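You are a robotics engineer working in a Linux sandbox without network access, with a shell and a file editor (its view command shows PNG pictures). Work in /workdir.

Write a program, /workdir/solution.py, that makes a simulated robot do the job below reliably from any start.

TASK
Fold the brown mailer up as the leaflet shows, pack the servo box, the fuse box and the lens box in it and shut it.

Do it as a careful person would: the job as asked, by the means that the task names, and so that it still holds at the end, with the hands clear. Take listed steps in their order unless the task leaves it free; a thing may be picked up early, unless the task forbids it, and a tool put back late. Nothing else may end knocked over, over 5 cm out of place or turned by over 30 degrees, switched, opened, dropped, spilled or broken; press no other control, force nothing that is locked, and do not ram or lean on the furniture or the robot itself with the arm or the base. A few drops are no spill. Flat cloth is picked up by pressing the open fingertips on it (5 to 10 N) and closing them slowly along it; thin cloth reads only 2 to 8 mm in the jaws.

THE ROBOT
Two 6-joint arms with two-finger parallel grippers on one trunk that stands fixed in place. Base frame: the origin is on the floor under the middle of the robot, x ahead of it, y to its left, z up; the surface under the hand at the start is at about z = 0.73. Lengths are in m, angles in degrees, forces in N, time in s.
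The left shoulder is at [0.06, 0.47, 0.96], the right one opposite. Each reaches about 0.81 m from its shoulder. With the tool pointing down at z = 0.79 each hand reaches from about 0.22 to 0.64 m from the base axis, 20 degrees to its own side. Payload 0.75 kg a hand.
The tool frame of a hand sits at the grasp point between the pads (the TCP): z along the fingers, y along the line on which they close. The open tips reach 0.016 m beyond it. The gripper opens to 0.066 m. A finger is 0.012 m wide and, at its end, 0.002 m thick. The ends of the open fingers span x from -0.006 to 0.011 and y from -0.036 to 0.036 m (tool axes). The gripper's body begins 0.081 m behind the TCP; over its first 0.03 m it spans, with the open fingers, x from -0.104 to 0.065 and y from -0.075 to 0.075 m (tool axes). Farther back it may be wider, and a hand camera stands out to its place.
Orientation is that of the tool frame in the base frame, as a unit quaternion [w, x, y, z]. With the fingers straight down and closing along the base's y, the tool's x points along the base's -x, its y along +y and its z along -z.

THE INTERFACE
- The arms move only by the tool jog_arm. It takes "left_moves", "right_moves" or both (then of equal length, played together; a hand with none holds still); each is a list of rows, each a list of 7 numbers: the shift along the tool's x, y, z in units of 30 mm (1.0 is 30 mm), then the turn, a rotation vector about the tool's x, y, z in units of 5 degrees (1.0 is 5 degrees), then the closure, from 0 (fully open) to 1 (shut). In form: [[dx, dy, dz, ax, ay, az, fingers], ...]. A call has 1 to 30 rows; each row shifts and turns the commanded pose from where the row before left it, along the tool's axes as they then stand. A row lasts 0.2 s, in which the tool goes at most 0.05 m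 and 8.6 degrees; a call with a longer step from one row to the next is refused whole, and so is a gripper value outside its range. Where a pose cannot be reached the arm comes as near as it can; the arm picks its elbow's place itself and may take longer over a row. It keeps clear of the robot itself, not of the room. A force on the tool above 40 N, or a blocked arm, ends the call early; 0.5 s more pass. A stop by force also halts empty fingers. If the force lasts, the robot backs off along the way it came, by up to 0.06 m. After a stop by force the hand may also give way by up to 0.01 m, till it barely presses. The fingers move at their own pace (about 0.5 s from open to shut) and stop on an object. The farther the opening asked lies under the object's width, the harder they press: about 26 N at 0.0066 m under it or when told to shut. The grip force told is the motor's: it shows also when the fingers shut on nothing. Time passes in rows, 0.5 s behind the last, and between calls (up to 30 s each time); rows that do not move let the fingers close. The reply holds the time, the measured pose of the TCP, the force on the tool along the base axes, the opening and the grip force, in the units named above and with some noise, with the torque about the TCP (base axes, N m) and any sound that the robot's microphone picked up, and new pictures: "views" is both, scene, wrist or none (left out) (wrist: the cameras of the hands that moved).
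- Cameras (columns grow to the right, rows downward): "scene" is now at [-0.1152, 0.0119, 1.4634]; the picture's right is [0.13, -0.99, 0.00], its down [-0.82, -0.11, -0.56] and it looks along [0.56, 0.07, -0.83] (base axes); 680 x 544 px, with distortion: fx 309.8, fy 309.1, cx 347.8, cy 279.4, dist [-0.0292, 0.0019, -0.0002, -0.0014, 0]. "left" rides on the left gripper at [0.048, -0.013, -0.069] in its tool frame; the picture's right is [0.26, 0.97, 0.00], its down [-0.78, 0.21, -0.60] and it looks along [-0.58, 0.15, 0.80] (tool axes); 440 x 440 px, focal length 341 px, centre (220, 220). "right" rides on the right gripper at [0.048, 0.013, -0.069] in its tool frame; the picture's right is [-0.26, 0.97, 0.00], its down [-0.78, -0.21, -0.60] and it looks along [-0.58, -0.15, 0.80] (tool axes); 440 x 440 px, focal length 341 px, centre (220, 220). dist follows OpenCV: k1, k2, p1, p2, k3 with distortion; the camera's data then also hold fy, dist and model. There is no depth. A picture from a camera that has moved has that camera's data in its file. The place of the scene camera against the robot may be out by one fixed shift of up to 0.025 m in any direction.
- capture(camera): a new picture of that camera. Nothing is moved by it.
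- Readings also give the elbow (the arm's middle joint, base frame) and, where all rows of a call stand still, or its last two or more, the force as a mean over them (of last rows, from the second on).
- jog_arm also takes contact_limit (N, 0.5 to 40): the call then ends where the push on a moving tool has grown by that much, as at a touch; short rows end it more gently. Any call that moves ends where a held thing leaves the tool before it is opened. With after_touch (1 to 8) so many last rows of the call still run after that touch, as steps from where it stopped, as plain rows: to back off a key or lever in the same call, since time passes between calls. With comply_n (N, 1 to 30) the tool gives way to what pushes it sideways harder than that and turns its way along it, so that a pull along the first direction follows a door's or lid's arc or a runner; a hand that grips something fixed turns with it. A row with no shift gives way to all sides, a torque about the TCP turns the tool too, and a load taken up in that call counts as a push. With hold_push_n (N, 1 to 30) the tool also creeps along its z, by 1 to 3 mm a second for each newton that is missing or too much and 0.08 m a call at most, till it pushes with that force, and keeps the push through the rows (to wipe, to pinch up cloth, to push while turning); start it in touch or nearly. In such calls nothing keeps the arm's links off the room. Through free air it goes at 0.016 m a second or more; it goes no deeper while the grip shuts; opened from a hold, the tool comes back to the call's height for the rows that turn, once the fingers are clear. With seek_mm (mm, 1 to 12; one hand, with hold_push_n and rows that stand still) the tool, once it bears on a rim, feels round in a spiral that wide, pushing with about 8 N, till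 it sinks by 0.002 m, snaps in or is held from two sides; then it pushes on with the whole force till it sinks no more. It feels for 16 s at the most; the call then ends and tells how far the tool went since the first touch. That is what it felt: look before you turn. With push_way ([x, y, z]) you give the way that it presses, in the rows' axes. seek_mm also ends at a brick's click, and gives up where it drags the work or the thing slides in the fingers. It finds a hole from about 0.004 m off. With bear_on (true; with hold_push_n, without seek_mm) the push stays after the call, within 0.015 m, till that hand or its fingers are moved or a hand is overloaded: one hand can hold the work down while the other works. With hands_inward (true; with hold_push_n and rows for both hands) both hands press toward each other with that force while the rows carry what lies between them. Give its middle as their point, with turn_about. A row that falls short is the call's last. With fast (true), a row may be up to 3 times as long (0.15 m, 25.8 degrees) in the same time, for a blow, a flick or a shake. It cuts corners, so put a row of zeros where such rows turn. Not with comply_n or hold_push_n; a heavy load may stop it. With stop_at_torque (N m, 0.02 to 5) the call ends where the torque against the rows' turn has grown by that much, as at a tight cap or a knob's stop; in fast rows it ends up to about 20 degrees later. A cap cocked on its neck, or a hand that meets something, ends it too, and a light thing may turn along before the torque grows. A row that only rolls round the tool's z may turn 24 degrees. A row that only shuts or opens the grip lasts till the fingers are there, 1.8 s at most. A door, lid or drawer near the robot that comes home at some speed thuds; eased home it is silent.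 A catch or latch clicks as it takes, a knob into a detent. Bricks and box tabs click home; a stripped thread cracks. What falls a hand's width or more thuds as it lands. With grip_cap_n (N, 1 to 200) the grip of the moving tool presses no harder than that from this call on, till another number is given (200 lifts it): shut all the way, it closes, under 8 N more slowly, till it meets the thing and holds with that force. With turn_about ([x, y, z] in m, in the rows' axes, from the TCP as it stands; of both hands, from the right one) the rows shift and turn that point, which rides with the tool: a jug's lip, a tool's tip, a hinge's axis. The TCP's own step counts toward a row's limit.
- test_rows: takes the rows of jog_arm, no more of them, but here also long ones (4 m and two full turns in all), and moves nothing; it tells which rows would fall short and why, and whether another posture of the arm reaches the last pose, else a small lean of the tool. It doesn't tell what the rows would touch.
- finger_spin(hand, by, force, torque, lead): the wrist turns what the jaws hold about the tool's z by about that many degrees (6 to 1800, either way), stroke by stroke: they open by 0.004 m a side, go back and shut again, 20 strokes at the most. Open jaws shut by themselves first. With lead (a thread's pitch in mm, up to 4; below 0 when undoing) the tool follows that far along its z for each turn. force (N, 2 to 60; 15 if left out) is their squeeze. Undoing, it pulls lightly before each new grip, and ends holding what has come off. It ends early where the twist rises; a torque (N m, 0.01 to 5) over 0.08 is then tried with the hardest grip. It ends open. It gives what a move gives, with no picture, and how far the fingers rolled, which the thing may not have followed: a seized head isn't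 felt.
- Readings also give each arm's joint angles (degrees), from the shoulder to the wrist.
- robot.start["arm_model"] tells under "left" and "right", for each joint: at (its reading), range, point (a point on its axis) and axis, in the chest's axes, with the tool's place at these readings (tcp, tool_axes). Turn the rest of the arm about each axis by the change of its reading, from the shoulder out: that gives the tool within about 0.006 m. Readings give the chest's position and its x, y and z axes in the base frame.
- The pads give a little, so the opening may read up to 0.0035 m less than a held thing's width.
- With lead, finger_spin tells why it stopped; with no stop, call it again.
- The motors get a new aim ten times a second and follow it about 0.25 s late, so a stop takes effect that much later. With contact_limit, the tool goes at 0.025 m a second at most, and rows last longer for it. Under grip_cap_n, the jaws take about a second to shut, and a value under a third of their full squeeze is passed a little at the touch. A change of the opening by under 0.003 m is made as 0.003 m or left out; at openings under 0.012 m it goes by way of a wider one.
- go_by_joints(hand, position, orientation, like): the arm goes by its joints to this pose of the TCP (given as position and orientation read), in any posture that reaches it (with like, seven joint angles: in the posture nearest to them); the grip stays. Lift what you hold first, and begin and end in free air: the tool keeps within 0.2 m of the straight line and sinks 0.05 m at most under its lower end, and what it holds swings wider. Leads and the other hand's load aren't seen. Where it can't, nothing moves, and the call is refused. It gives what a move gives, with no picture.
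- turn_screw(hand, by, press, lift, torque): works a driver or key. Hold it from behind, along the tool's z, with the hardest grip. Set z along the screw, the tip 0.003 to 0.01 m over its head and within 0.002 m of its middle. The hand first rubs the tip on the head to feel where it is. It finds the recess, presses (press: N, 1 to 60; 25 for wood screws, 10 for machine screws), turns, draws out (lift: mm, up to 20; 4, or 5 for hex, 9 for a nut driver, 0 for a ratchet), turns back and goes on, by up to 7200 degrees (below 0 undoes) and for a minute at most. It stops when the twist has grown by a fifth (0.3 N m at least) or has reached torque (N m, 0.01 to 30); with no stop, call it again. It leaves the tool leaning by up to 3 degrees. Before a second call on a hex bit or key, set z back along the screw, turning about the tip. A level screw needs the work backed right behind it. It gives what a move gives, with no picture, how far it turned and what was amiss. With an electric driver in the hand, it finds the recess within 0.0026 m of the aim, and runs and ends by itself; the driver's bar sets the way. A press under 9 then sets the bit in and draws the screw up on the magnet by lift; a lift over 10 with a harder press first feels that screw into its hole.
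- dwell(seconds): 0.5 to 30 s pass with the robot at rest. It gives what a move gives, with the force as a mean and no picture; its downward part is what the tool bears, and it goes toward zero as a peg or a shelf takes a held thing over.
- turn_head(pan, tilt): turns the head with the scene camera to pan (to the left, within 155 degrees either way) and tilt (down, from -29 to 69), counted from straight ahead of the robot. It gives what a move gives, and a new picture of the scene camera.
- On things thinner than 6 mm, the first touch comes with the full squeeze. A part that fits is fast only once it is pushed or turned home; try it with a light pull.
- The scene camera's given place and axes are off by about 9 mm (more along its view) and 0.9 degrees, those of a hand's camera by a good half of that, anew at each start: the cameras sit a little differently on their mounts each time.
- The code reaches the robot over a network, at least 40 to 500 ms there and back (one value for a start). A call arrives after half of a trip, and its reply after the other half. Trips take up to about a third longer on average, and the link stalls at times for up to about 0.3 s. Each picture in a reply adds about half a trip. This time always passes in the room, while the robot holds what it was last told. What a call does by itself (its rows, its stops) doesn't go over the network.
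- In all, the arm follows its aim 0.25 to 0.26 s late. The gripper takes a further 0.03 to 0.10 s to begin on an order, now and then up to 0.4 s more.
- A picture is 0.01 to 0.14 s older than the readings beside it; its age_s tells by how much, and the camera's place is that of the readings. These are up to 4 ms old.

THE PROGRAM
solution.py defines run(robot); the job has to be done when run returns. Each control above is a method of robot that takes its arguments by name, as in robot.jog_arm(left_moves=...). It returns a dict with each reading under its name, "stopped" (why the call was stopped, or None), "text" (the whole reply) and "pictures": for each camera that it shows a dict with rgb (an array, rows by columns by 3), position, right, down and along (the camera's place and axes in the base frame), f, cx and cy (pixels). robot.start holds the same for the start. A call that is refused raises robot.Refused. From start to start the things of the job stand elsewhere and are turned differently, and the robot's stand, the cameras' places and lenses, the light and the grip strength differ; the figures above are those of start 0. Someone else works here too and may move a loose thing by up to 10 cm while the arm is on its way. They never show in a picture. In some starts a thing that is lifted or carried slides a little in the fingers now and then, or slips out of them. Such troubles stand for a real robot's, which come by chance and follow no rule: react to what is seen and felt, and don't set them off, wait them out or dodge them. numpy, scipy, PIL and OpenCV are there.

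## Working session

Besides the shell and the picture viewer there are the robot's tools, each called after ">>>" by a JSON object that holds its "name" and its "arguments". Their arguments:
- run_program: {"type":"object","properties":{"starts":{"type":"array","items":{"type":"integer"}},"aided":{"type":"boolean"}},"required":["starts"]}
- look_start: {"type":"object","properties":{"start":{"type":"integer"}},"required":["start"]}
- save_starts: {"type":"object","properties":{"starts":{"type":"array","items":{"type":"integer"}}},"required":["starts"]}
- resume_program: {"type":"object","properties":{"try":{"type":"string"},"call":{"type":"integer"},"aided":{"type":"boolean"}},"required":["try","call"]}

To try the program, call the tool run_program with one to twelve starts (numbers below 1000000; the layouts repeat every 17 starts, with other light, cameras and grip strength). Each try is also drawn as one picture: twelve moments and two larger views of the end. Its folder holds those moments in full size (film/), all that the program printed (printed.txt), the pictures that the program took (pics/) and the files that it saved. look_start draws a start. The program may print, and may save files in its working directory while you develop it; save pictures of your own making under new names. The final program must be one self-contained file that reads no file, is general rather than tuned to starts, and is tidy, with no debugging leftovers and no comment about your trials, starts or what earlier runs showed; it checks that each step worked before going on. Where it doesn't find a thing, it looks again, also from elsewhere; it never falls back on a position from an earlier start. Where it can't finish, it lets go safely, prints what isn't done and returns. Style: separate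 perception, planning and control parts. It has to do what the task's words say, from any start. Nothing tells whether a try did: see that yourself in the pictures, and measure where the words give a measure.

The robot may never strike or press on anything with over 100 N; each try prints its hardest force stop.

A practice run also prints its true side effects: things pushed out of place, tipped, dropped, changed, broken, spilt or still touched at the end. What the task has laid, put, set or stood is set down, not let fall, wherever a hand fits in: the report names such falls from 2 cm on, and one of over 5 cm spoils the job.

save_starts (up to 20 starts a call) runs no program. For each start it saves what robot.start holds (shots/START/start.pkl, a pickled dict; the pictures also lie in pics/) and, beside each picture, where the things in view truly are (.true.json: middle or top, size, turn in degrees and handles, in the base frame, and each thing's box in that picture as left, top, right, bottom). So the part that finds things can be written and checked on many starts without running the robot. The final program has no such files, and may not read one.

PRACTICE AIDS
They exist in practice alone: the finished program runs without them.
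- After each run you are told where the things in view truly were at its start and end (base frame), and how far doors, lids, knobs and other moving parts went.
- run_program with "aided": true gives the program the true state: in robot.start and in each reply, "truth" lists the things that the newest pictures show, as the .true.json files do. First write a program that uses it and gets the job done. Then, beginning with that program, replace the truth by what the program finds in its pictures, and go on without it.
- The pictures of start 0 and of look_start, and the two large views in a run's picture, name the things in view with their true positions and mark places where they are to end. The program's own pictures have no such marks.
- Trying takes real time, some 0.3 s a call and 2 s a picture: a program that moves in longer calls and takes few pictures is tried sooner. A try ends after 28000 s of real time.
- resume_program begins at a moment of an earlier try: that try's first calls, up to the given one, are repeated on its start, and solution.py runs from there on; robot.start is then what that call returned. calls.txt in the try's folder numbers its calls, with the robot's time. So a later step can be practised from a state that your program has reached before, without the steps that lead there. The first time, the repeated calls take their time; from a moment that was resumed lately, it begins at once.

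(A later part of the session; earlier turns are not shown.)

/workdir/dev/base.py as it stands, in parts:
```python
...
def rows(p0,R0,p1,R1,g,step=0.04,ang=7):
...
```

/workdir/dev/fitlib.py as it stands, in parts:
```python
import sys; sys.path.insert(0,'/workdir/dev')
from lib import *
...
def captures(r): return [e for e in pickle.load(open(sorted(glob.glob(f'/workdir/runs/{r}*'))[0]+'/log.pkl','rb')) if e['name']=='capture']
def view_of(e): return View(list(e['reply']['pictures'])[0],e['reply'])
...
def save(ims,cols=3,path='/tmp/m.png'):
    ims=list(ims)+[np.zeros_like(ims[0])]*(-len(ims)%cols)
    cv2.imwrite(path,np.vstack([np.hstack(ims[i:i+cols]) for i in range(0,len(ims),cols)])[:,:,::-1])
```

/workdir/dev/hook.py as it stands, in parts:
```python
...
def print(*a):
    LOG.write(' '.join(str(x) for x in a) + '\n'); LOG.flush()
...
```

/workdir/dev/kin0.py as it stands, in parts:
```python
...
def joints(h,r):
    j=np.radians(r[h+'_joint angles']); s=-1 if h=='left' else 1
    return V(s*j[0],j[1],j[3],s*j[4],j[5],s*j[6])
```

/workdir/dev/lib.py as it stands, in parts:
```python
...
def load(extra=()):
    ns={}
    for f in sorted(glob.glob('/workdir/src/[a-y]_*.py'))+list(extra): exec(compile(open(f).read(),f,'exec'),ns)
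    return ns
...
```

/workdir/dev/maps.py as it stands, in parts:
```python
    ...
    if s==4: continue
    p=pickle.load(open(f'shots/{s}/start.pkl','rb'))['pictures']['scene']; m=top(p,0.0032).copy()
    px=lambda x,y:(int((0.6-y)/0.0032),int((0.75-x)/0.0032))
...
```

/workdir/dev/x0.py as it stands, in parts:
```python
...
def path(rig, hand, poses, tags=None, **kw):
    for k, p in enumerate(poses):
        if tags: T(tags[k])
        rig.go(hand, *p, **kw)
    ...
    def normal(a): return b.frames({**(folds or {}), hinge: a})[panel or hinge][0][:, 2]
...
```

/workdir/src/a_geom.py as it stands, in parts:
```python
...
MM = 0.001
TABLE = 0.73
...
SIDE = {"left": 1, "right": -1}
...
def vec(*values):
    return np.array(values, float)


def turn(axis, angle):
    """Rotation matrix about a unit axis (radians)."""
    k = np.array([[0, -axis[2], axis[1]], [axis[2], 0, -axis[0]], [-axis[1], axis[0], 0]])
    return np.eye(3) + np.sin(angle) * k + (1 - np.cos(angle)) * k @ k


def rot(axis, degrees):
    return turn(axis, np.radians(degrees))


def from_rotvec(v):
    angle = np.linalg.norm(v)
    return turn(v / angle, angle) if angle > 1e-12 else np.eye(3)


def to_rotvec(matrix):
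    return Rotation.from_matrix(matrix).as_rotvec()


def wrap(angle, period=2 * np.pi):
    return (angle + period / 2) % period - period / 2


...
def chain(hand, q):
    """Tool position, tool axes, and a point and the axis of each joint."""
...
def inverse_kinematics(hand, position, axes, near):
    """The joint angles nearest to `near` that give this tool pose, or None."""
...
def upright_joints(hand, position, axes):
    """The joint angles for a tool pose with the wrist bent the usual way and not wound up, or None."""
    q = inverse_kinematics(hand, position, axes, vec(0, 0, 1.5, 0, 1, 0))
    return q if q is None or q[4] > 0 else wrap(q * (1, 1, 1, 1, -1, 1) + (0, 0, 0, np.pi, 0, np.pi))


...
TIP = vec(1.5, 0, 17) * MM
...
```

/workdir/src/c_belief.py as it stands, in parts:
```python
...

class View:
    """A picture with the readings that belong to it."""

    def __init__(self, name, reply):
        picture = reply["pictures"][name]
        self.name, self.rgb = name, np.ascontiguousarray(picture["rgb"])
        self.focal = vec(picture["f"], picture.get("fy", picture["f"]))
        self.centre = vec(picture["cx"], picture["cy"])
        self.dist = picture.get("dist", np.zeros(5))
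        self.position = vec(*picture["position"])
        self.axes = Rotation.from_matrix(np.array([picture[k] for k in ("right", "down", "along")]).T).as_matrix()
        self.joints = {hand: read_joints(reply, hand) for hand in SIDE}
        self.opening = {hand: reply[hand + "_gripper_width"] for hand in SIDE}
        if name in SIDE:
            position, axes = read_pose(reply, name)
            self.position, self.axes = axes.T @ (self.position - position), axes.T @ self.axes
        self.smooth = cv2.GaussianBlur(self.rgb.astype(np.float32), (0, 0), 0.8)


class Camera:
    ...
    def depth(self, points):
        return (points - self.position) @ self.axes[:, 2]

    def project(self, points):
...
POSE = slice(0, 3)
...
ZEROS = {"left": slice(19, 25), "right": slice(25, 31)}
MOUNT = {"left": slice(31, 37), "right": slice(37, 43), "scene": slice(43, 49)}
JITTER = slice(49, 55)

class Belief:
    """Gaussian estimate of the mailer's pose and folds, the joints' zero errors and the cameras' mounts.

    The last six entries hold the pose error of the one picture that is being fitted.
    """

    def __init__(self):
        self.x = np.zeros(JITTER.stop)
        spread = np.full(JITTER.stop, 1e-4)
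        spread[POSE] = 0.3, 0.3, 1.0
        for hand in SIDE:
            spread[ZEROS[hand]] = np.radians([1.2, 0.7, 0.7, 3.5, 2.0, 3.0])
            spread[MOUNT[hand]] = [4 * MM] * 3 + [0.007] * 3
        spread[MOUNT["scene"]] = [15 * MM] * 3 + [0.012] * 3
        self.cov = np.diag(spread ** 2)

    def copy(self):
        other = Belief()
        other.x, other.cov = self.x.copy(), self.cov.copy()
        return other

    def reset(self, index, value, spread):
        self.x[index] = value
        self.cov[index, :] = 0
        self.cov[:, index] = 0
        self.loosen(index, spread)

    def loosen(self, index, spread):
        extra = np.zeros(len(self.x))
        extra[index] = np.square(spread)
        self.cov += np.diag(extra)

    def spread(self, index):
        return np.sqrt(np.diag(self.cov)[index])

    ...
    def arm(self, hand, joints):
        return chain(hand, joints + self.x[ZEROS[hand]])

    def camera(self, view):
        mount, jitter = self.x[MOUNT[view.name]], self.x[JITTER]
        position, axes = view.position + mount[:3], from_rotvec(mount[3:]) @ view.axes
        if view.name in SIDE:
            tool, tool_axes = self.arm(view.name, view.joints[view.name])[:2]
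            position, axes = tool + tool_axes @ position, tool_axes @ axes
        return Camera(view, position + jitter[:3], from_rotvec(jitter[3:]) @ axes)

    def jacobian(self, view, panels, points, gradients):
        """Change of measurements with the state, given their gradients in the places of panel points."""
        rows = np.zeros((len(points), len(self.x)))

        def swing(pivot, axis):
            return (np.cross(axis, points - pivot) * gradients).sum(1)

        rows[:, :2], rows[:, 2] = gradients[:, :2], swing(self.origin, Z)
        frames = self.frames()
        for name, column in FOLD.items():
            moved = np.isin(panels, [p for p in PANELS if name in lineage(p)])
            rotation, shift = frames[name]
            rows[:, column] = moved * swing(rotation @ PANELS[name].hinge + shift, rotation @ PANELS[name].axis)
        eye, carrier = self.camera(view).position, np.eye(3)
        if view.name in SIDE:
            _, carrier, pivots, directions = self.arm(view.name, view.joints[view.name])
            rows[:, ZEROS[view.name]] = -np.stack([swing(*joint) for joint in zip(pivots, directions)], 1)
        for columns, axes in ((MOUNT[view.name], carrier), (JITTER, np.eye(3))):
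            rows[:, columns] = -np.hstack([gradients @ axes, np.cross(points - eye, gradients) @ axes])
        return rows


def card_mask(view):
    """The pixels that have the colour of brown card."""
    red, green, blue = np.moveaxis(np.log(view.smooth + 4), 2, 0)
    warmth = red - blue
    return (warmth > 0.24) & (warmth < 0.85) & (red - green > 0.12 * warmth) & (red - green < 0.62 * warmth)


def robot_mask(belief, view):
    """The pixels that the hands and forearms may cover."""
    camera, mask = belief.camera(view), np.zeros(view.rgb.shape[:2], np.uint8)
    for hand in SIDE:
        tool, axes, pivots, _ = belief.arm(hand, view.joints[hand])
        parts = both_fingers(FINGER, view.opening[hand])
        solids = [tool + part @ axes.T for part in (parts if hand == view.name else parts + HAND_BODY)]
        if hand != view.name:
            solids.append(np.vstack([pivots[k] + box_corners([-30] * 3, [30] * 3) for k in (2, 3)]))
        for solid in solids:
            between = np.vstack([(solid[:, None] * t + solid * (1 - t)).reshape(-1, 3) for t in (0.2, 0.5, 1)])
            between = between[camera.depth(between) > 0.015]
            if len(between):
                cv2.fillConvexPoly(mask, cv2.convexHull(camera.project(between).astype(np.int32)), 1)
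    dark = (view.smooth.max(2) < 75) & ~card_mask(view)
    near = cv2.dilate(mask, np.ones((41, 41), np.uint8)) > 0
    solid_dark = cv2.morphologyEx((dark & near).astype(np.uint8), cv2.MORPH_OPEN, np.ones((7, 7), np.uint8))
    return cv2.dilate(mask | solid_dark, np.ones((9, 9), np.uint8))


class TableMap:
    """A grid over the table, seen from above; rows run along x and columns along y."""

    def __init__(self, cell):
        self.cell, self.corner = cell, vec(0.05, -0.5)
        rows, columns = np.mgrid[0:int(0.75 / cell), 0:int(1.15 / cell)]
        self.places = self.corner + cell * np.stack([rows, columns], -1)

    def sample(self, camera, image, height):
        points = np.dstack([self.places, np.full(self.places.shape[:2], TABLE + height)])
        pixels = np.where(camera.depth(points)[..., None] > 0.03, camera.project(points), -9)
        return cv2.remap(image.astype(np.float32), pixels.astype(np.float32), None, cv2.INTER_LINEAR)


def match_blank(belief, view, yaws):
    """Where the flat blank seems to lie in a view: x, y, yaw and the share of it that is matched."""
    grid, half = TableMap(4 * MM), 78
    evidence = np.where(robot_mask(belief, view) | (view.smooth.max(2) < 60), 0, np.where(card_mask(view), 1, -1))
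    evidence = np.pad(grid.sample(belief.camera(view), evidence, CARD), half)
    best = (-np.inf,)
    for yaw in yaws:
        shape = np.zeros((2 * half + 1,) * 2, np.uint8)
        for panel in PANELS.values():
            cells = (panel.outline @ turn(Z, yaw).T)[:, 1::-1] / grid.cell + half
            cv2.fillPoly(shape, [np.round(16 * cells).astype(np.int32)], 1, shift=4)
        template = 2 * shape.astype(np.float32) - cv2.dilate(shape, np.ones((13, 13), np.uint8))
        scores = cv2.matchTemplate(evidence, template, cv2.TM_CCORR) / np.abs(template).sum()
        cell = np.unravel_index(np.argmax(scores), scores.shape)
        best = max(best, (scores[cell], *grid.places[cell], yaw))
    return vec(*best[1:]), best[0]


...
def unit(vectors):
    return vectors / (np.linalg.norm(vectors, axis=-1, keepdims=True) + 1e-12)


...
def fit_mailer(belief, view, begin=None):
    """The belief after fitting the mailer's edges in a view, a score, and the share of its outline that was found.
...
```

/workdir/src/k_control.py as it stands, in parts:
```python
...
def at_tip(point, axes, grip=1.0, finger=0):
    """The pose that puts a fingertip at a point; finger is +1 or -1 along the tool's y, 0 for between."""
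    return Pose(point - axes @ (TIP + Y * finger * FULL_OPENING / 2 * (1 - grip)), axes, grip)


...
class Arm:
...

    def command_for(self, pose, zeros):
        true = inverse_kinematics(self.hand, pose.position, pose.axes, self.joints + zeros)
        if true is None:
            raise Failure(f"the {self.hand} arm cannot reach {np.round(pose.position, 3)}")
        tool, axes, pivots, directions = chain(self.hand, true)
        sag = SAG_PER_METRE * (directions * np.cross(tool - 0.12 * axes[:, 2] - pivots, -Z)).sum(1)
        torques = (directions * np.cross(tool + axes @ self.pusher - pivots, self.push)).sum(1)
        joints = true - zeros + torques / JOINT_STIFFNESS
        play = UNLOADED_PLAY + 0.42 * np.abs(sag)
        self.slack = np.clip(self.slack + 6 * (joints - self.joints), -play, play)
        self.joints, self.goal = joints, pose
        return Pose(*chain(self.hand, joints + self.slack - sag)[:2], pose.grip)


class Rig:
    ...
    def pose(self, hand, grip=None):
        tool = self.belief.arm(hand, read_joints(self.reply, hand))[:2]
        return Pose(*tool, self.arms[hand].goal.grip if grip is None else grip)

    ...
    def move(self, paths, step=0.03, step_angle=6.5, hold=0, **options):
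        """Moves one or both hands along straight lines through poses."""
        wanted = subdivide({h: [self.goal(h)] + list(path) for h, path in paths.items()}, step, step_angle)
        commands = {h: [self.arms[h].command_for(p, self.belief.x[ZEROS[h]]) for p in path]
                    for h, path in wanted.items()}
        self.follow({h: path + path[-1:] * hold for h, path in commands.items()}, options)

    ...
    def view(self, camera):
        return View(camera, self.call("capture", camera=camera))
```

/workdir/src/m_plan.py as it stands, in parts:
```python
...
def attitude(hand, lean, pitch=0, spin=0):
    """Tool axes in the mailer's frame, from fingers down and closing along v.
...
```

```bash
cd /workdir; python3 - <<'E'
s=open('src/c_belief.py').read()
s=s.replace("""        self.smooth = cv2.GaussianBlur(self.rgb.astype(np.float32), (0, 0), 0.8)
""","""        self.smooth = white_balanced(cv2.GaussianBlur(self.rgb.astype(np.float32), (0, 0), 0.8))
""")
s=s.replace('''class View:''','''def white_balanced(image):
    """The image with the colour cast of its light, nearly grey parts taken out."""
    pixels = image[::4, ::4].reshape(-1, 3) + 1
    warmth = np.log(pixels[:, 0] / pixels[:, 2])
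    grey = pixels[(pixels[:, 1] > 80) & (pixels.max(1) < 245) & (warmth > -0.35) & (warmth < 0.16)]
    return image / np.median(grey / grey[:, 1:2], 0) if len(grey) > 200 else image


class View:''')
s=s.replace("(warmth > 0.24) & (warmth < 0.85) & (red - green > 0.12 * warmth) & (red - green < 0.62 * warmth)","(warmth > 0.22) & (warmth < 0.95) & (red - green > 0.15 * warmth) & (red - green < 0.62 * warmth)")
open('src/c_belief.py','w').write(s)
E
cat >> dev/fitlib.py <<'E'
def true_pose(T):
    m=T['brown mailer']; src=[vec(0,0)]; dst=[vec(*m['centre'][:2])]
    piv={'front wall':(-56.5,0),'back wall':(56.5,0),'left outer wall':(0,93),'right outer wall':(0,-93)}
    if abs(T.get('back wall',{}).get('now',0))<1: piv.update({'left inner wall':(0,159),'right inner wall':(0,-159),'left wall top':(0,152.3),'right wall top':(0,-152.3),'lid':(115.8,0),'tuck flap':(225.5,0)})
    for n,p in piv.items():
        if n in T: src.append(vec(*p)*MM); dst.append(vec(*T[n]['pivot'][:2]))
    src,dst=np.array(src),np.array(dst); a,c=src-src.mean(0),dst-dst.mean(0); y0=np.radians(m['yaw']+90)
    yaw=np.arctan2((a[:,0]*c[:,1]-a[:,1]*c[:,0]).sum()+0.004*np.sin(y0),(a*c).sum()+0.004*np.cos(y0))
    return vec(*(dst.mean(0)-turn(Z,yaw)[:2,:2]@src.mean(0)),yaw)
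E
cat > /tmp/t.py <<'E'
import sys; sys.path.insert(0,'/workdir/dev')
from fitlib import *
from scipy.optimize import least_squares
import lib
for s in (0,1,2,5,6,7,8):
    C=captures(f'077_start{s}'); P=true_pose(C[-1]['truth']); final=Belief(); final.x=C[-1]['x'].copy(); obs=[]
    for e in C[1:-1]:
        v=view_of(e); b=final.copy(); b.cov=np.eye(55)*1e-12; b.loosen(MOUNT[v.name],[0.004]*3+[0.02]*3)
        f=fit_mailer(b,v)
        if f.score<60: continue
        F=f.belief; cam=F.camera(v); M=F.axes
        car=F.arm(v.name,v.joints[v.name])[1]; Tm=np.kron(np.eye(2),M.T@car); cov=Tm@F.cov[MOUNT[v.name],MOUNT[v.name]]@Tm.T
        obs.append((v,M.T@(cam.position-F.origin),M.T@cam.axes,np.linalg.cholesky(np.linalg.inv(cov))))
    base=np.sqrt(np.diag(Belief().cov))[19:43]
    def grav(h,q):
        tool,axes,piv,d=chain(h,q); return (d*np.cross(tool-0.12*axes[:,2]-piv,-Z)).sum(1)
    def model(a,v):
        k=0 if v.name=='left' else 1; q=v.joints[v.name]; tool,axes=chain(v.name,q+a[6*k:6*k+6]+a[27:33]*grav(v.name,q))[:2]; m=a[12+6*k:18+6*k]
        M=turn(Z,P[2]+a[26]); o=vec(P[0]+a[24],P[1]+a[25],TABLE+a[33])
        return M.T@(tool+axes@(v.position+m[:3])-o),M.T@axes@from_rotvec(m[3:])@v.axes
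    out=f'{s} n={len(obs)}'; sols={}
    for name,sg in (('free',np.r_[base,0.1,0.1,0.3,[1e-9]*7]),('true',np.r_[base,3e-4,3e-4,0.002,[1e-9]*7]),('tflex',np.r_[base,3e-4,3e-4,0.002,1e-9,0.05,0.05,0.2,0.2,0.2,1e-9])):
        def res(x):
            a=x*sg; return np.concatenate([x]+[L.T@np.r_[c-model(a,v)[0],to_rotvec(R@model(a,v)[1].T)] for v,c,R,L in obs])
        r=least_squares(res,np.zeros(34)); a=r.x*sg; sols[name]=a; cov=np.linalg.inv(r.jac.T@r.jac)*np.outer(sg,sg)
        out+=f' | {name} chi2 {2*r.cost:.0f}'+(f' M{np.round(a[24:26]*1000,1)}±{np.round(1000*np.sqrt(np.diag(cov)[24:26]),1)}' if name=='free' else '')+(f' k{np.round(np.degrees(a[28:32]),1)}' if name=='tflex' else '')
        if name=='free': fc=cov
    print(out)
    def tip(a,h,q):
        k=0 if h=='left' else 1; tool,axes=chain(h,q+a[6*k:6*k+6])[:2]; return turn(Z,P[2]+a[26]).T@(tool+axes@TIP-vec(P[0]+a[24],P[1]+a[25],TABLE))
    out='    '
    for h,att in (('left',(44,0,90)),('left',(0,-24,170)),('right',(52,0,0)),('right',(32,0,-90))):
        p=at_tip(vec(0.38,SIDE[h]*0.13,TABLE),attitude(h,*att)); q=upright_joints(h,p.position,p.axes)
        J=np.array([(tip(sols['free']+1e-5*d,h,q)-tip(sols['free'],h,q))/1e-5 for d in np.eye(34)]).T
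        out+=f" d{np.round(1000*(tip(sols['free'],h,q)-tip(sols['true'],h,q)),1)}±{np.round(1000*np.sqrt(np.diag(J@fc@J.T)),1)}"
    print(out.replace('  ',' '))
E
python3 /tmp/t.py
```

```text
0 n=13 | free chi2 102 M[-4.2 -0.4]±[0.9 1. ] | true chi2 126 | tflex chi2 125 k[-0.2 -0.6 -2.2 -1. ]
   d[-0.4 0.7 0.4]±[0.5 0.5 0.9] d[0.2 0.3 1. ]±[0.5 0.4 0.8] d[-0.6 0.3 -0.3]±[0.7 0.6 1.2] d[-0.3 -0.1 -0.2]±[0.6 0.6 1. ]
1 n=12 | free chi2 86 M[6.4 3. ]±[1.  1.1] | true chi2 136 | tflex chi2 128 k[-0.9  2.   6.3  7.2]
   d[0.4 0. 0.2]±[0.5 0.5 1.1] d[ 0.3 0.9 -0.2]±[0.5 0.6 1. ] d[ 1. -1.7 -0.4]±[0.5 0.6 1. ] d[ 0.1 -0.8 -0.6]±[0.4 0.5 0.9]
2 n=12 | free chi2 79 M[7. 3.]±[1. 1.] | true chi2 136 | tflex chi2 130 k[-0.4 -0.   4.7 -6.8]
   d[ 0.2 -0.6 0.9]±[0.6 0.6 1.1] d[-0.6 -0.1 0.4]±[0.5 0.5 0.9] d[ 0.6 -0.9 -0.9]±[0.5 0.5 1. ] d[-0.4 -0.6 -1. ]±[0.4 0.4 0.9]
5 n=12 | free chi2 85 M[8.6 1.4]±[1. 1.] | true chi2 163 | tflex chi2 150 k[0.  2.5 9.5 2.5]
   d[ 0.9 -0.4 -0.1]±[0.5 0.5 1. ] d[-0.2 -0.1 -0.9]±[0.4 0.5 0.9] d[ 1.1 -0.6 0. ]±[0.5 0.6 1.1] d[ 0. -0.4 -0.2]±[0.4 0.5 1. ]
6 n=12 | free chi2 84 M[1.8 7. ]±[1.  1.1] | true chi2 124 | tflex chi2 114 k[-0.2  0.2  7.2 14.6]
   d[ 1. -1.4 0.9]±[0.5 0.6 0.9] d[1.3 0. 0.4]±[0.5 0.5 0.9] d[ 1.4 -0.7 -1. ]±[0.6 0.6 1.2] d[ 1. -0.1 -1. ]±[0.5 0.6 1.1]
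7 n=11 | free chi2 105 M[2.1 3.9]±[1.2 1.1] | true chi2 122 | tflex chi2 119 k[-0.7  0.9  1.5  4.7]
   d[-0.1 -0.3 0.6]±[0.5 0.5 1. ] d[0.4 0. 0.4]±[0.5 0.4 1. ] d[ 0.7 -1. -0.5]±[0.8 0.6 1.3] d[ 0.6 -0.3 -0.6]±[0.6 0.7 1.1]
8 n=12 | free chi2 80 M[0.4 0.1]±[1.  1.1] | true chi2 83 | tflex chi2 80 k[-0.6  0.2  0.6  4. ]
   d[0.2 0. 0. ]±[0.5 0.5 0.9] d[ 0.1 0.3 -0.2]±[0.4 0.5 0.8] d[ 0.  0.1 -0.3]±[0.6 0.6 1.2] d[ 0.2 0.1 -0.2]±[0.5 0.5 1.1]
```

```bash
cd /workdir; python3 - <<'E'
s=open('/tmp/t.py').read()
s=s[:s.index("    def model(a,v):")]+'''    def model(a,v):
        k=0 if v.name=='left' else 1; tool,axes,piv,d=chain(v.name,v.joints[v.name]+a[6*k:6*k+6]); m=a[12+6*k:18+6*k]; e=a[27+9*k:36+9*k]
        tool=tool+e[:3]+e[3]*unit(piv[2]-piv[1])+e[4]*d[3]; R=from_rotvec(vec(e[5],e[6],0)); tool=piv[0]+R@(tool-piv[0]); axes=R@axes
        M=turn(Z,P[2]+a[26]); o=vec(P[0]+a[24],P[1]+a[25],TABLE)
        return M.T@(tool+axes@(v.position+m[:3])-o),M.T@axes@from_rotvec(m[3:])@v.axes
    out=f'{s}'; z=1e-9; tr=[3e-4,3e-4,0.002]
    for name,sg in (('base',np.r_[base,tr,([0.01]*3+[z]*6)*2]),('links',np.r_[base,tr,([z]*3+[0.01]*2+[z]*4)*2]),('tilt',np.r_[base,tr,([z]*5+[0.02]*2+[z]*2)*2])):
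        def res(x):
            a=x*sg; return np.concatenate([x]+[L.T@np.r_[c-model(a,v)[0],to_rotvec(R@model(a,v)[1].T)] for v,c,R,L in obs])
        r=least_squares(res,np.zeros(45)); a=r.x*sg
        out+=f' | {name} {2*r.cost:.0f} {np.round(1000*a[27:][sg[27:]>1e-6],1)}'
    print(out.replace('  ',' '))
'''
open('/tmp/t2.py','w').write(s)
E
python3 /tmp/t2.py
```

```text
0 | base 83 [ 6.2 5.2 -1.7 6.6 -3.6 -1.6] | links 123 [0.5 1.5 0.5 0.4] | tilt 109 [-5.  4.8 4.1 3.8]
1 | base 83 [ -3.  -3.2 -1.9 -10.  0.5 -3.3] | links 112 [-1.8 1.6 -3.7 -1.9] | tilt 115 [ 5.9 -3.3 -8.2 -2.9]
2 | base 78 [-4.4 -2.6 -0.5 -9.2 0.3 -2.4] | links 106 [-0.7 -0.3 -6.7 -0.5] | tilt 118 [ 6.5 -8.4 -0.5 5.8]
5 | base 85 [-6.4 0.9 -0.2 -9.7 -1. -1.2] | links 113 [-2.8 -1.7 -5.6 -1.7] | tilt 154 [ 2.6 -0.6 -5.2 10.7]
6 | base 83 [-2.7 -8.9 -0.1 -1.7 -4.9 -1.8] | links 106 [ 1.6 1.2 -3.3 -1.1] | tilt 89 [13.6 -3.7 4.3 3.1]
7 | base 95 [-1.6 -5.8 -0.2 -8.  3.5 -1.6] | links 110 [ 1.3 1.8 -1.2 -2.1] | tilt 98 [ 6.2 -0.9 -1.8 -15.1]
8 | base 78 [-2.3 -2.3 -3.  2.3 -0.6 -0.4] | links 80 [-1.  0.7 -0.1 1.1] | tilt 76 [ 4.6 -3.8 3.1 -2.3]
```

```bash
cd /workdir; python3 - <<'E'
s=open('src/c_belief.py').read()
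s=s.replace("JITTER = slice(49, 55)","FOOT = {\"left\": slice(49, 52), \"right\": slice(52, 55)}\nJITTER = slice(55, 61)")
s=s.replace("the mailer's pose and folds, the joints' zero errors and the cameras' mounts.","the mailer's pose and folds and of the errors in joint zeros, cameras and arm feet.")
s=s.replace("            spread[MOUNT[hand]] = [4","            spread[FOOT[hand]] = 5 * MM, 5 * MM, 2 * MM\n            spread[MOUNT[hand]] = [4")
s=s.replace("""        return chain(hand, joints + self.x[ZEROS[hand]])
""","""        tool, axes, pivots, directions = chain(hand, joints + self.x[ZEROS[hand]])
        return tool + self.x[FOOT[hand]], axes, pivots + self.x[FOOT[hand]], directions
""")
s=s.replace("for joint in zip(pivots, directions)], 1)\n","for joint in zip(pivots, directions)], 1)\n            rows[:, FOOT[view.name]] = -gradients\n")
open('src/c_belief.py','w').write(s)
s=open('src/k_control.py').read()
s=s.replace("""    def command_for(self, pose, zeros):
        true = inverse_kinematics(self.hand, pose.position, pose.axes, self.joints + zeros)""","""    def command_for(self, pose, belief):
        zeros, foot = belief.x[ZEROS[self.hand]], belief.x[FOOT[self.hand]]
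        true = inverse_kinematics(self.hand, pose.position - foot, pose.axes, self.joints + zeros)""")
s=s.replace("self.arms[h].command_for(p, self.belief.x[ZEROS[h]])","self.arms[h].command_for(p, self.belief)")
open('src/k_control.py','w').write(s)
E
cat > /tmp/t.py <<'E'
import sys; sys.path.insert(0,'/workdir/dev')
from fitlib import *
cal={}; ims=[]; maps=[]
for s in (0,1,2,5,6,7,8):
    C=captures(f'077_start{s}'); v=view_of(C[0]); b=Belief(); p,sc=match_blank(b,v,np.radians(np.arange(-180,180,3))); b.reset(POSE,p,(0.05,0.05,0.3))
    for e in C:
        f=fit_mailer(b,view_of(e))
        if f.share>0.6 and f.score>50: b=f.belief
    cal[s]=b; print(s,round(sc,2),np.round((b.x[:3]-true_pose(C[-1]['truth']))*(1000,1000,57.3),1))
    for e in C:
        if e['tag'] and s in (0,1,7): ims.append(np.clip(view_of(e).smooth,0,255).astype(np.uint8)[110:,55:385])
    v=view_of(C[-1]); maps.append(np.clip(TableMap(0.003).sample(b.camera(v),v.smooth,0),0,255).astype(np.uint8)[30:250,10:340][::-1,::-1])
pickle.dump({s:(b.x,b.cov) for s,b in cal.items()},open('/tmp/cal.pkl','wb'))
save(ims[:9],5,'/tmp/a.png'); save([cv2.resize(m,None,fx=1.25,fy=1.25)[:,:412] for m in maps],4,'/tmp/b.png'); a,b=cv2.imread('/tmp/a.png'),cv2.imread('/tmp/b.png'); cv2.imwrite('/tmp/m.png',np.vstack([a[:,:1648],b]))
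E
python3 /tmp/t.py
```

```text
0 0.94 [-5.   0.2  0.2]
1 0.69 [5.  2.1 0.4]
2 0.83 [7.  2.3 0.1]
5 0.89 [7.6 2.2 0.4]
6 0.93 [2.9 7.8 0.4]
7 0.89 [5.  2.7 0.5]
8 0.7 [ 0.6  1.9 -0.1]
```

View /tmp/m.png

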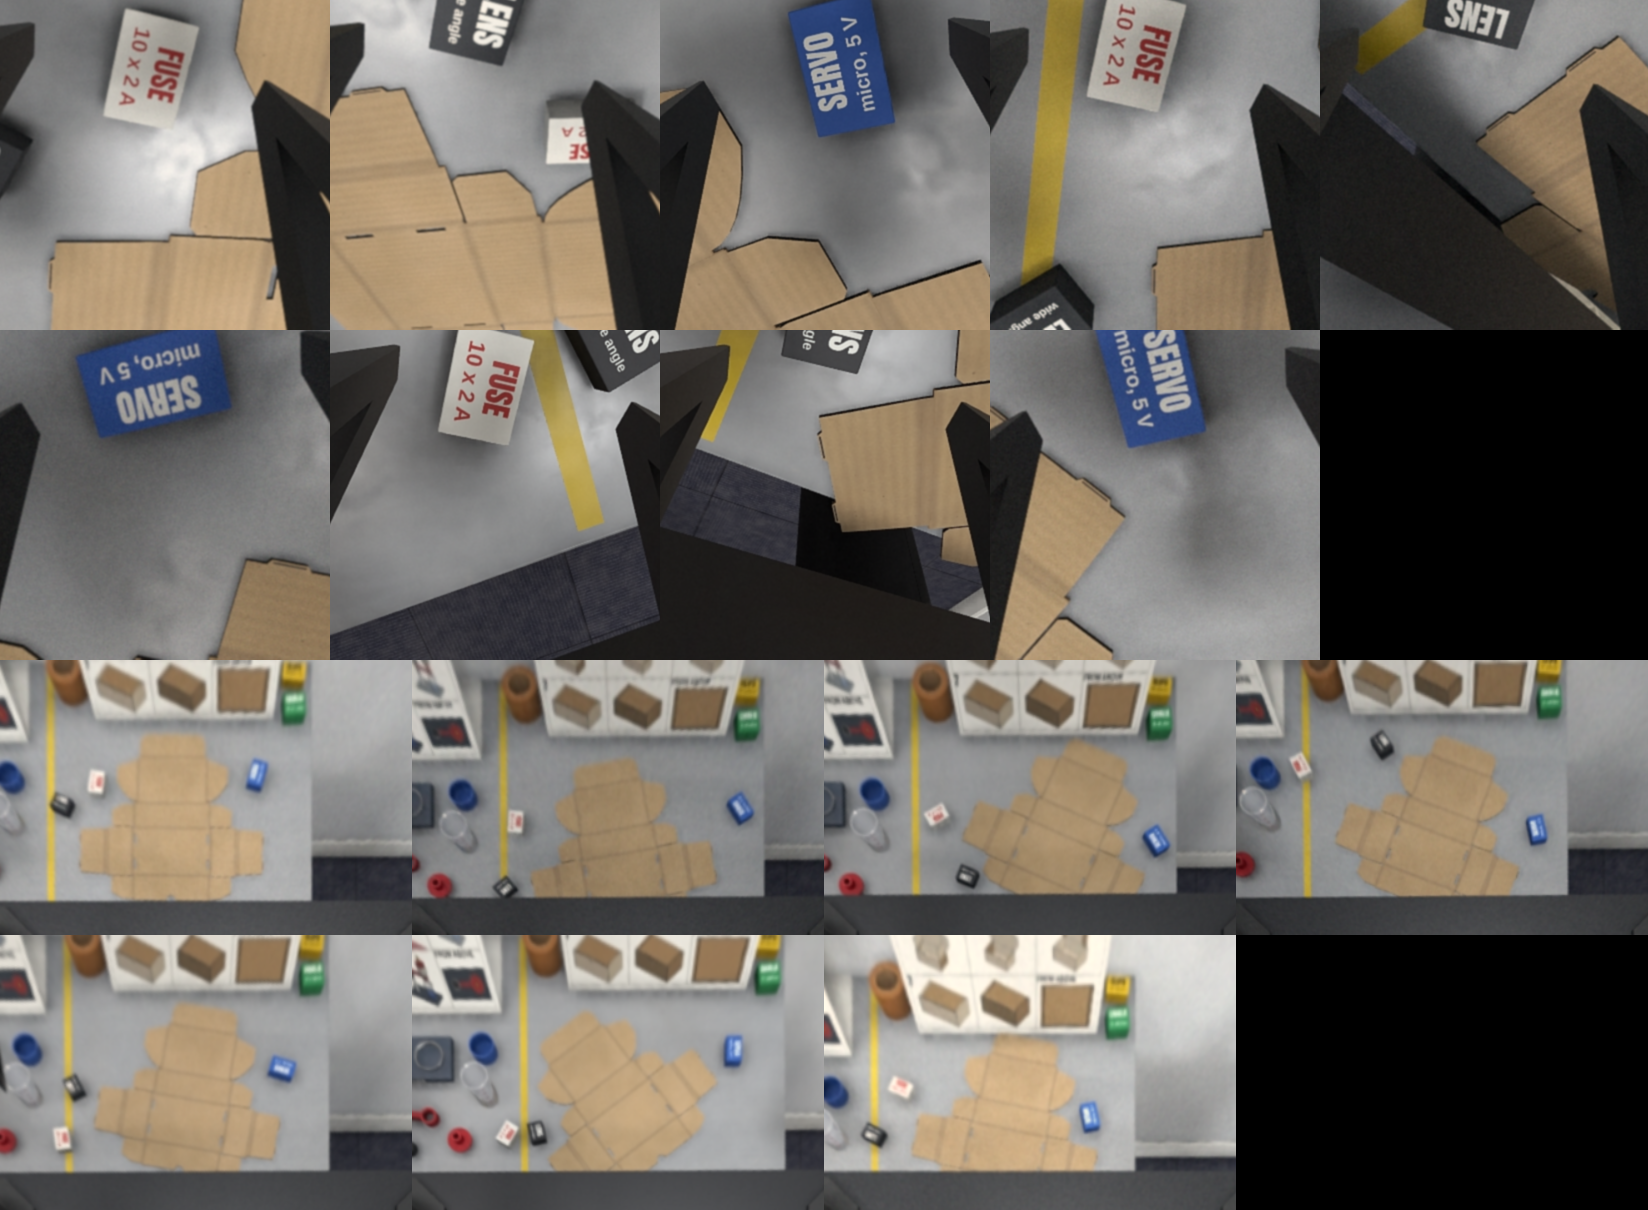

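```bash
cd /workdir; python3 - <<'E'
s=open('src/c_belief.py').read()
a=s.index('class TableMap'); b=s.index('def match_blank')
s=s[:a]+'''class TableMap:
    """A grid over the table, seen from above; rows run along x and columns along y."""

    def __init__(self, cell, corner=(0.05, -0.5), size=(0.75, 1.2)):
        self.cell = cell
        rows, columns = np.mgrid[0:int(size[0] / cell), 0:int(size[1] / cell)]
        self.places = vec(*corner) + cell * np.stack([rows, columns], -1)
        self.xs, self.ys = self.places[:, 0, 0], self.places[0, :, 1]

    def sample(self, camera, image, height):
        points = np.dstack([self.places, np.full(self.places.shape[:2], TABLE + height)])
        pixels = np.where(camera.depth(points)[..., None] > 0.03, camera.project(points), -9)
        return cv2.remap(image.astype(np.float32), pixels.astype(np.float32), None, cv2.INTER_LINEAR)


'''+s[b:]
open('src/c_belief.py','w').write(s)
E
cat > src/d_table.py <<'E'


Bay = namedtuple("Bay", "right left far")
Box = namedtuple("Box", "name place yaw")
BOX_SIZE = {"servo": vec(58, 36, 18) * MM, "fuse": vec(50, 34, 18) * MM, "lens": vec(44, 36, 18) * MM}
BOX_HEIGHT = 18 * MM
NEAREST_SEEN = 0.24


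def survey_bay(belief, view):
    """The working place: from the table's right edge to the yellow line, and up to the leaflet's foot."""
    grid, camera = TableMap(3 * MM), belief.camera(view)
    seen = grid.sample(camera, 1 - robot_mask(belief, view), 0) > 0.99
    seen &= (grid.xs > NEAREST_SEEN)[:, None]
    red, green, blue = np.moveaxis(np.log(grid.sample(camera, view.smooth, 0) + 4), 2, 0)
    plain = seen & ~(grid.sample(camera, card_mask(view), 0) > 0)
    near = (grid.xs < 0.56)[:, None]
    yellow = (plain & near & (green - blue > 0.5) & (red - green < 0.25)).sum(0) * (grid.ys > belief.x[1])
    steps = np.abs(np.roll(green, 2, 1) - np.roll(green, -2, 1)) * (plain & np.roll(plain, 3, 1) & np.roll(plain, -3, 1))
    edge = (np.minimum(steps, 0.3) * near).sum(0) * (grid.ys < belief.x[1] - 0.15)
    if yellow.max() < 15 or edge.max() < 2:
        return None
    right, left = grid.ys[edge.argmax()], grid.ys[yellow > 0.7 * yellow.max()].min() + 5 * MM
    middle = (grid.ys > right + 0.08) & (grid.ys < left - 0.12)
    rise = (np.roll(green, -3, 0) - green > 0.08) & plain & np.roll(plain, -3, 0)
    foot = np.flatnonzero((rise[:, middle].mean(1) > 0.4) & (grid.xs > 0.5))
    return Bay(right, left, grid.xs[foot[0]]) if len(foot) else None


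def key_colour(name, colours):
    """Where the colour that marks a box is: the servo's blue, the fuse label's red, the lens box's black."""
    red, green, blue = np.moveaxis(np.log(colours + 4), -1, 0)
    if name == "servo":
        return (blue - red > 0.55) & (blue > np.log(60))
    if name == "fuse":
        return (red - green > 0.14) & (red - green > 0.72 * (red - blue))
    return (green < np.log(0.5 * np.percentile(colours[..., 1], 75))) & (np.abs(red - blue) < 0.25)


def spot_boxes(belief, view, name, bay):
    """Places in and just beside the bay where a patch of the box's colour is."""
    grid, camera = TableMap(2 * MM, (0.15, bay.right - 0.01), (bay.far - 0.15, bay.left - bay.right + 0.11)), belief.camera(view)
    height = 0.8 * BOX_HEIGHT
    colours = grid.sample(camera, view.smooth, height)
    patches = key_colour(name, colours) & (grid.sample(camera, 1 - robot_mask(belief, view, 0), height) > 0.99)
    patches = cv2.morphologyEx(patches.astype(np.uint8), cv2.MORPH_CLOSE, np.ones((5, 5), np.uint8))
    _, _, stats, centres = cv2.connectedComponentsWithStats(patches)
    smallest, largest = (12, 350) if name == "fuse" else (70, 1100)
    return [grid.places[0, 0] + grid.cell * centre[::-1] for (_, _, width, length, area), centre in zip(stats, centres)
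            if smallest < area < largest and 4 < min(width, length) and max(width, length) < 48]


def fit_box(belief, view, name, near, base=0.0, reach=28):
    """The box whose top best matches a hand's view within `reach` mm of a place, or None; it stands at height `base`."""
    length, width = np.round(BOX_SIZE[name][:2] / MM).astype(int)
    half, camera = reach + 42, belief.camera(view)
    grid = TableMap(MM, near[:2] - half * MM, [(2 * half + 1.5) * MM] * 2)
    colours = grid.sample(camera, view.smooth, base + BOX_HEIGHT)
    seen = grid.sample(camera, 1 - robot_mask(belief, view, 0), base + BOX_HEIGHT) > 0.99
    key = key_colour(name, colours)
    layers = np.dstack([np.log(colours[..., ::2] + 8), seen, ~key if name == "fuse" else key]).astype(np.float32)
    inner = np.zeros((length + 1, width + 1), np.float32)
    inner[2:-2, 2:-2], inner[4:-4, 4:-4] = 1, 0
    ends, flanks = np.zeros_like(inner), np.zeros_like(inner)
    ends[[0, -1], 2:-2], flanks[2:-2, [0, -1]] = 1, 1
    best = (0,)
    for yaw in np.arange(0, 180, 1.5):
        turned = cv2.warpAffine(layers, cv2.getRotationMatrix2D((half, half), -yaw, 1), seen.shape)
        score = 0
        for axis, sides in ((0, ends), (1, flanks)):
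            step = np.abs(np.roll(turned, 1, axis) - np.roll(turned, -1, axis))[..., :2].max(2)
            strength = np.where(turned[..., 2] > 0.99, step / (step + 0.06), 0.3).astype(np.float32)
            score += cv2.matchTemplate(strength, sides / sides.sum(), cv2.TM_CCORR) / 3
        score += cv2.matchTemplate(turned[..., 3].copy(), inner / inner.sum(), cv2.TM_CCORR) / 3
        cell = np.unravel_index(score.argmax(), score.shape)
        best = max(best, (score[cell], yaw, cell[0] + length / 2 - half, cell[1] + width / 2 - half))
    score, yaw, along, across = best
    box = Box(name, vec(*near[:2], TABLE + base) + rot(Z, yaw) @ vec(along, across, 0) * MM, yaw)
    top = np.all(np.abs((grid.places - box.place[:2]) @ rot(Z, yaw)[:2, :2]) < BOX_SIZE[name][:2] / 2 - 2 * MM, 2)
    marked = key[top].mean()
    DEBUG.append((score, marked, seen[top].mean()))
    labelled = 0.05 < marked < 0.5 if name == "fuse" else 0.4 < marked < 0.95
    return box if score > 0.68 and labelled and seen[top].mean() > 0.8 else None


DEBUG = []
E
python3 - <<'E'
s=open('/workdir/src/c_belief.py').read()
s=s.replace('''def robot_mask(belief, view):
    """The pixels that the hands and forearms may cover."""''','''def robot_mask(belief, view, spread=20):
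    """The pixels that the hands and forearms may cover, with all that is black within `spread` pixels of them."""''')
s=s.replace("np.ones((41, 41), np.uint8)) > 0","np.ones((2 * spread + 1,) * 2, np.uint8)) > 0")
open('/workdir/src/c_belief.py','w').write(s)
E
cat > /tmp/t.py <<'E'
import sys; sys.path.insert(0,'/workdir/dev')
from fitlib import *
cal=pickle.load(open('/tmp/cal.pkl','rb')); rng=np.random.default_rng(1)
for s,(x,cov) in cal.items():
    C=captures(f'077_start{s}'); b=Belief(); b.x,b.cov=x,cov; v=view_of(C[-1]); bay=survey_bay(b,v); T=C[-1]['truth']; off=b.x[:2]-true_pose(T)[:2]
    out=f'{s} {np.round(bay,3)}'
    for n in BOX_SIZE:
        t=T[n+' box']; c=vec(*t['centre'][:2])+off; S=sorted(spot_boxes(b,v,n,bay),key=lambda p:np.linalg.norm(p-c))
        out+=f' | {n} {len(S)} {np.round(1000*(S[0]-c)) if S else None}'
        for e in C:
            if e['tag']==n:
                t0=time.time(); B=fit_box(b,view_of(e),n,c+rng.normal(size=2)*0.008); out+=f" {np.round(DEBUG[-1],2)}"+(f" {np.round(1000*(B.place[:2]-c),1)} {wrap(B.yaw-t['yaw'],180):.0f}" if B else ' NONE')
    print(out.replace('  ',' '))
print(time.time()-t0)
for s in range(17):
    st=pickle.load(open(f'shots/{s}/start.pkl','rb')); v=View('scene',st); b=Belief(); p,sc=match_blank(b,v,np.radians(np.arange(-180,180,3))); b.reset(POSE,p,(0.05,0.05,0.3)); f=fit_mailer(b,v); bay=survey_bay(f.belief,v)
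    print(s,round(sc,2),round(f.score),bay and np.round(bay,2),bay and [len(spot_boxes(f.belief,v,n,bay)) for n in BOX_SIZE],end=' ; ')
E
python3 /tmp/t.py
```

```text
0 [-0.23  0.402 0.647] | servo 2 [-8. -2.] [0.92 0.67 1. ] [ 0.8 -0.1] -0 | fuse 2 [ 2. -5.] [0.88 0.28 1. ] [1.1 0.9] 0 | lens 2 [-14. -9.] [0.88 0.54 1. ] [2. 1.5] 1
1 [-0.326 0.303 0.605] | servo 2 [-1. 2.] [0.91 0.61 1. ] [1.5 1.3] 1 | fuse 2 [ 1. -4.] [0.92 0.28 1. ] [-2.1 1.7] -0 | lens 1 [342. 96.] [0.88 0.53 1. ] [-2.2 1. ] 0
2 [-0.326 0.303 0.608] | servo 2 [-2. 0.] [0.91 0.62 1. ] [0.2 0.3] 1 | fuse 2 [-4. -1.] [0.93 0.28 1. ] [-3.5 -1.9] 1 | lens 2 [-7. -4.] [0.85 0.51 1. ] [-3.6 -4. ] 2
5 [-0.278 0.351 0.659] | servo 2 [-3. -1.] [0.91 0.58 1. ] [1.2 1.6] 0 | fuse 2 [-2. 11.] [0.94 0.31 1. ] [-2.7 3.1] 0 | lens 2 [-13.  2.]
6 [-0.272 0.36  0.656] | servo 2 [-3. 1.] [0.92 0.67 1. ] [ 0.5 -0.5] 0 | fuse 2 [ 0. -3.] [0.94 0.28 1. ] [-3.2 -2.6] 0 | lens 2 [-19. -11.] [0.91 0.6 1. ] [-5.5 0.2] 1
7 [-0.377 0.252 0.656] | servo 2 [-4. 6.] [0.92 0.59 1. ] [0.7 0.7] 1 | fuse 2 [-4. -5.] [0.92 0.3 1. ] [-2.7 -1. ] 1 | lens 2 [-13. -0.] [0.83 0.49 1. ] [-1. -0.7] 0
8 [-0.227 0.402 0.551] | servo 2 [-4. -4.] [0.92 0.65 1. ] [-0.6 -1. ] 0 | fuse 2 [10. -1.] [0.93 0.27 1. ] [0.7 0. ] 0 | lens 2 [-12. -14.] [0.9 0.59 1. ] [-1.8 -0.9] 1
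0.34000062942504883
0 0.89 239 [-0.22  0.41  0.66] [2, 1, 1] ; 1 0.7 194 None None ; 2 0.82 205 [-0.5   0.31  0.61] [2, 2, 2] ; 3 0.64 143 None None ; 4 0.83 191 None None ; 5 0.84 198 None None ; 6 0.9 211 None None ; 7 0.87 207 None None ; 8 0.46 103 None None ; 9 0.73 210 None None ; 10 0.77 183 None None ; 11 0.52 120 None None ; 12 0.75 217 [-0.5   0.3   0.61] [2, 1, 1] ; 13 0.59 128 None None ; 14 0.81 219 [-0.22  0.4   0.66] [2, 1, 1] ; 15 0.39 31 None None ; 16 0.62 172 [-0.5   0.3   0.61] [2, 2, 2] ; 
```

```bash
cd /workdir; for r in 045 034 036 037 041 043 050 060; do echo "## $r"; f=$(ls runs/$r*/solution.py); awk '/^def main/{b=""} {b=b"\n"$0} END{print b}' $f | tail -n +3 | head -14 | cut -c1-330; done; f=$(ls runs/060*/solution.py); grep -n "^def ear_hold_pose" -A 16 $f | tail -18 | cut -c1-220
```

```text
## 045
    Dev.verbose = False
    look(rig); pick(rig, 'right', 'servo', 'short', 0, 0); put(rig, 'right', at_tip(vec(0.55, -0.2, TABLE + 0.006), rig.goal('right').axes), 0.04, 36)
    rig.shift('right', Z * 0.1); drag(rig, 0.28, 0.0); checkpoint(rig, 'A'); Dev.verbose = True
    for h in SIDE: nip_top(rig, h); retire(rig, h); look(rig)
    checkpoint(rig, 'I')
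## 034
    push(rig, 'right', 'back', 136, (235, -55), lambda a: (45, 0, 0), 'tuck', direct=True, moment=0.22, wait=10)
    tow(rig, 'left', 0.38, 0.0); checkpoint(rig, 'B')
    nip(rig, 'right', 'front', (-115.7, 35), 1, -25, (40, 40), gap=3.5, stay=True); sync(rig); checkpoint(rig, 'F1')
    curl(rig, 'right', 35, -25); retire(rig, 'right'); look(rig); checkpoint(rig, 'F2')
## 036
    curl(rig, 'right', 35, -25); retire(rig, 'right'); look(rig); checkpoint(rig, 'F2')
## 037
    ears(rig, 'right'); checkpoint(rig, 'E1')
## 041
    sync(rig); wide_anchor(rig, 'right'); retire(rig, 'left'); Dev.verbose = False
    ears(rig, 'left'); checkpoint(rig, 'E2'); Dev.verbose = True
    hold_ears(rig, 'left'); retire(rig, 'right'); checkpoint(rig, 'H')
    look(rig); side_wall(rig, 'right'); checkpoint(rig, 'S1'); sync(rig)
    T('pinch'); rig.go('right', at_tip(rig.belief.point(8, -89.7, 30), rig.goal('right').axes, 0.75)); rig.grip('right', 1.0, hold=3); rig.call('dwell', seconds=5)
    checkpoint(rig, 'S2'); rig.view('left')
## 043
    up = hold_ears(rig, 'left'); retire(rig, 'right'); Dev.verbose = False
    look(rig); pick(rig, 'right', 'servo', 'short', 0, 0); put(rig, 'right', at_tip(vec(0.54, -0.2, TABLE + 0.006), rig.goal('right').axes), 0.04, 36)
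    rig.shift('right', Z * 0.1); Dev.verbose = True
    look(rig); checkpoint(rig, 'H', [tuple(p) for p in up]); side_wall(rig, 'right', up); checkpoint(rig, 'S1'); sync(rig)
    T('pinch'); rig.go('right', at_tip(rig.belief.point(8, -89.7, 30), rig.goal('right').axes, 0.75)); rig.grip('right', 1.0, hold=3); rig.call('dwell', seconds=5)
    checkpoint(rig, 'S2'); rig.view('left')
## 050
    up = hold_ears(rig, 'left'); retire(rig, 'right'); Dev.verbose = False
    look(rig); pick(rig, 'right', 'servo', 'short', 0, 0); put(rig, 'right', at_tip(vec(0.54, -0.2, TABLE + 0.006), rig.goal('right').axes), 0.04, 36)
    rig.shift('right', Z * 0.1); look(rig); b = rig.belief; h = 'right'
    def upright():
        Dev.verbose = True; checkpoint(rig, 'H', [tuple(p) for p in up])
        rig.go('left', *up, step=0.002, hold=4); rig.view('scene')
    side_wall(rig, 'right', upright); checkpoint(rig, 'S1'); sync(rig)
    def pose(lean, z=30): return at_tip(b.point(10, -89.7, z), rot(b.axes @ X, lean) @ b.axes @ attitude(h, 0, -24, 180), 1.0)
    T('pinch'); rig.go(h, pose(0)._replace(grip=0.75)); rig.go(h, pose(0), hold=10); checkpoint(rig, 'S2')
    T('light'); rig.go(h, pose(0), hold=6, grip_cap_n=4); rig.go(h, pose(5), hold=3)
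    T('hard'); rig.go(h, pose(5), hold=4, grip_cap_n=14)
    T('roll'); rig.go(h, pose(-5), step_angle=1.5, hold=3)
    for f in (14, 28): T('down'); rig.arms[h].push = -Z * f; rig.go(h, pose(0, 28), hold=5)
    rig.arms[h].push = -Z * 0
## 060
    up = [Pose(*p) for p in extra]; h = 'right'; b = rig.belief; arm = rig.arms[h]; Dev.finger[h] = -1
    first = wall_at(b, h, 0)[0]; first = shifted(first, Z * max(0, TABLE + 0.004 - finger_cloud(first)[:, 2].min()))
    T('wall'); approach(rig, h, shifted(first, b.axes @ Y * -0.025))
    wall_steps(rig, h, np.arange(0.5, 5.01, 0.5))
    rig.go('left', *up[:2], step=0.002, hold=2)
    for k in range(3):
        t = true_folds(); f, k_ = t['front'], t['back']
        if abs(f - 88) < 2.2 and abs(k_ - 88) < 2.2: break
        g = rig.goal('left'); dw = 0.86 * (176 - f - k_) * 0.7; pivot = rig.tip('left')
        g = swung(g, pivot, b.axes @ Y, np.clip(-(k_ - f) * 1.2, -4, 4) * (k < 2))
        rig.go('left', shifted(g, -Z * dw * 0.42 * MM)._replace(grip=min(1, g.grip + dw / 66)), step=0.002, step_angle=2, hold=2)
    sync(rig); checkpoint(rig, 'U')
    wall_steps(rig, h, np.arange(5.5, 8.01, 0.5)); rig.call('dwell', seconds=5); checkpoint(rig, 'T')
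    wall_steps(rig, h, np.arange(8.5, 10.01, 0.5)); checkpoint(rig, 'S1'); sync(rig)
971:def ear_hold_pose(b, hand, share, lean=55, spin=90, over=10, skew=0):
972-    s = SIDE[hand]; axes = b.axes @ attitude(hand, lean, 0, spin) @ rot(vec(0.956, 0, 0.292), -s * skew)
973-    folds = {w: b.fold(w) + share * (92 - b.fold(w)) for w in ('front', 'back')}
974-    f, k = (b.point(sign * 103.3, s * 133, 1.5, f'{hand} {w} ear', folds) for sign, w in ((-1, 'front'), (1, 'back')))
975-    width = min(FULL_OPENING, abs((k - f) @ axes[:, 1]) - 14 * MM)
976-    flank = TIP + vec(np.sign(spin) * (5.75 + 0.3 * over), 0, -over) * MM
977-    return Pose((f + k) / 2 - axes @ flank, axes, 1 - width / FULL_OPENING), flank
978-def hold_ears(rig, hand, force=12):
979-    b = rig.belief.copy(); T('ears'); Dev.finger[hand] = 0; arm = rig.arms[hand]
980-    first, arm.pusher = ear_hold_pose(b, hand, 0)
981-    approach(rig, hand, shifted(first, Z * 0.012)); rig.go(hand, shifted(first, -rig.lag(hand) * (1, 1, 0)), step=0.004)
982-    arm.push = -Z * 6; rig.go(hand, first, hold=1)
983-    rig.go(hand, *[ear_hold_pose(b, hand, x)[0] for x in np.arange(0.1, 0.61, 0.1)], step=0.002)
984-    arm.push = -Z * force; rig.go(hand, rig.goal(hand), hold=1); look(rig)
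985-    return [ear_hold_pose(b, hand, x)[0] for x in np.arange(0.7, 1.01, 0.1)]
986-def true_box(name):
987-    t = Dev.truth[name + ' box']; return vec(*t['centre'][:2], TABLE), t['yaw']
```

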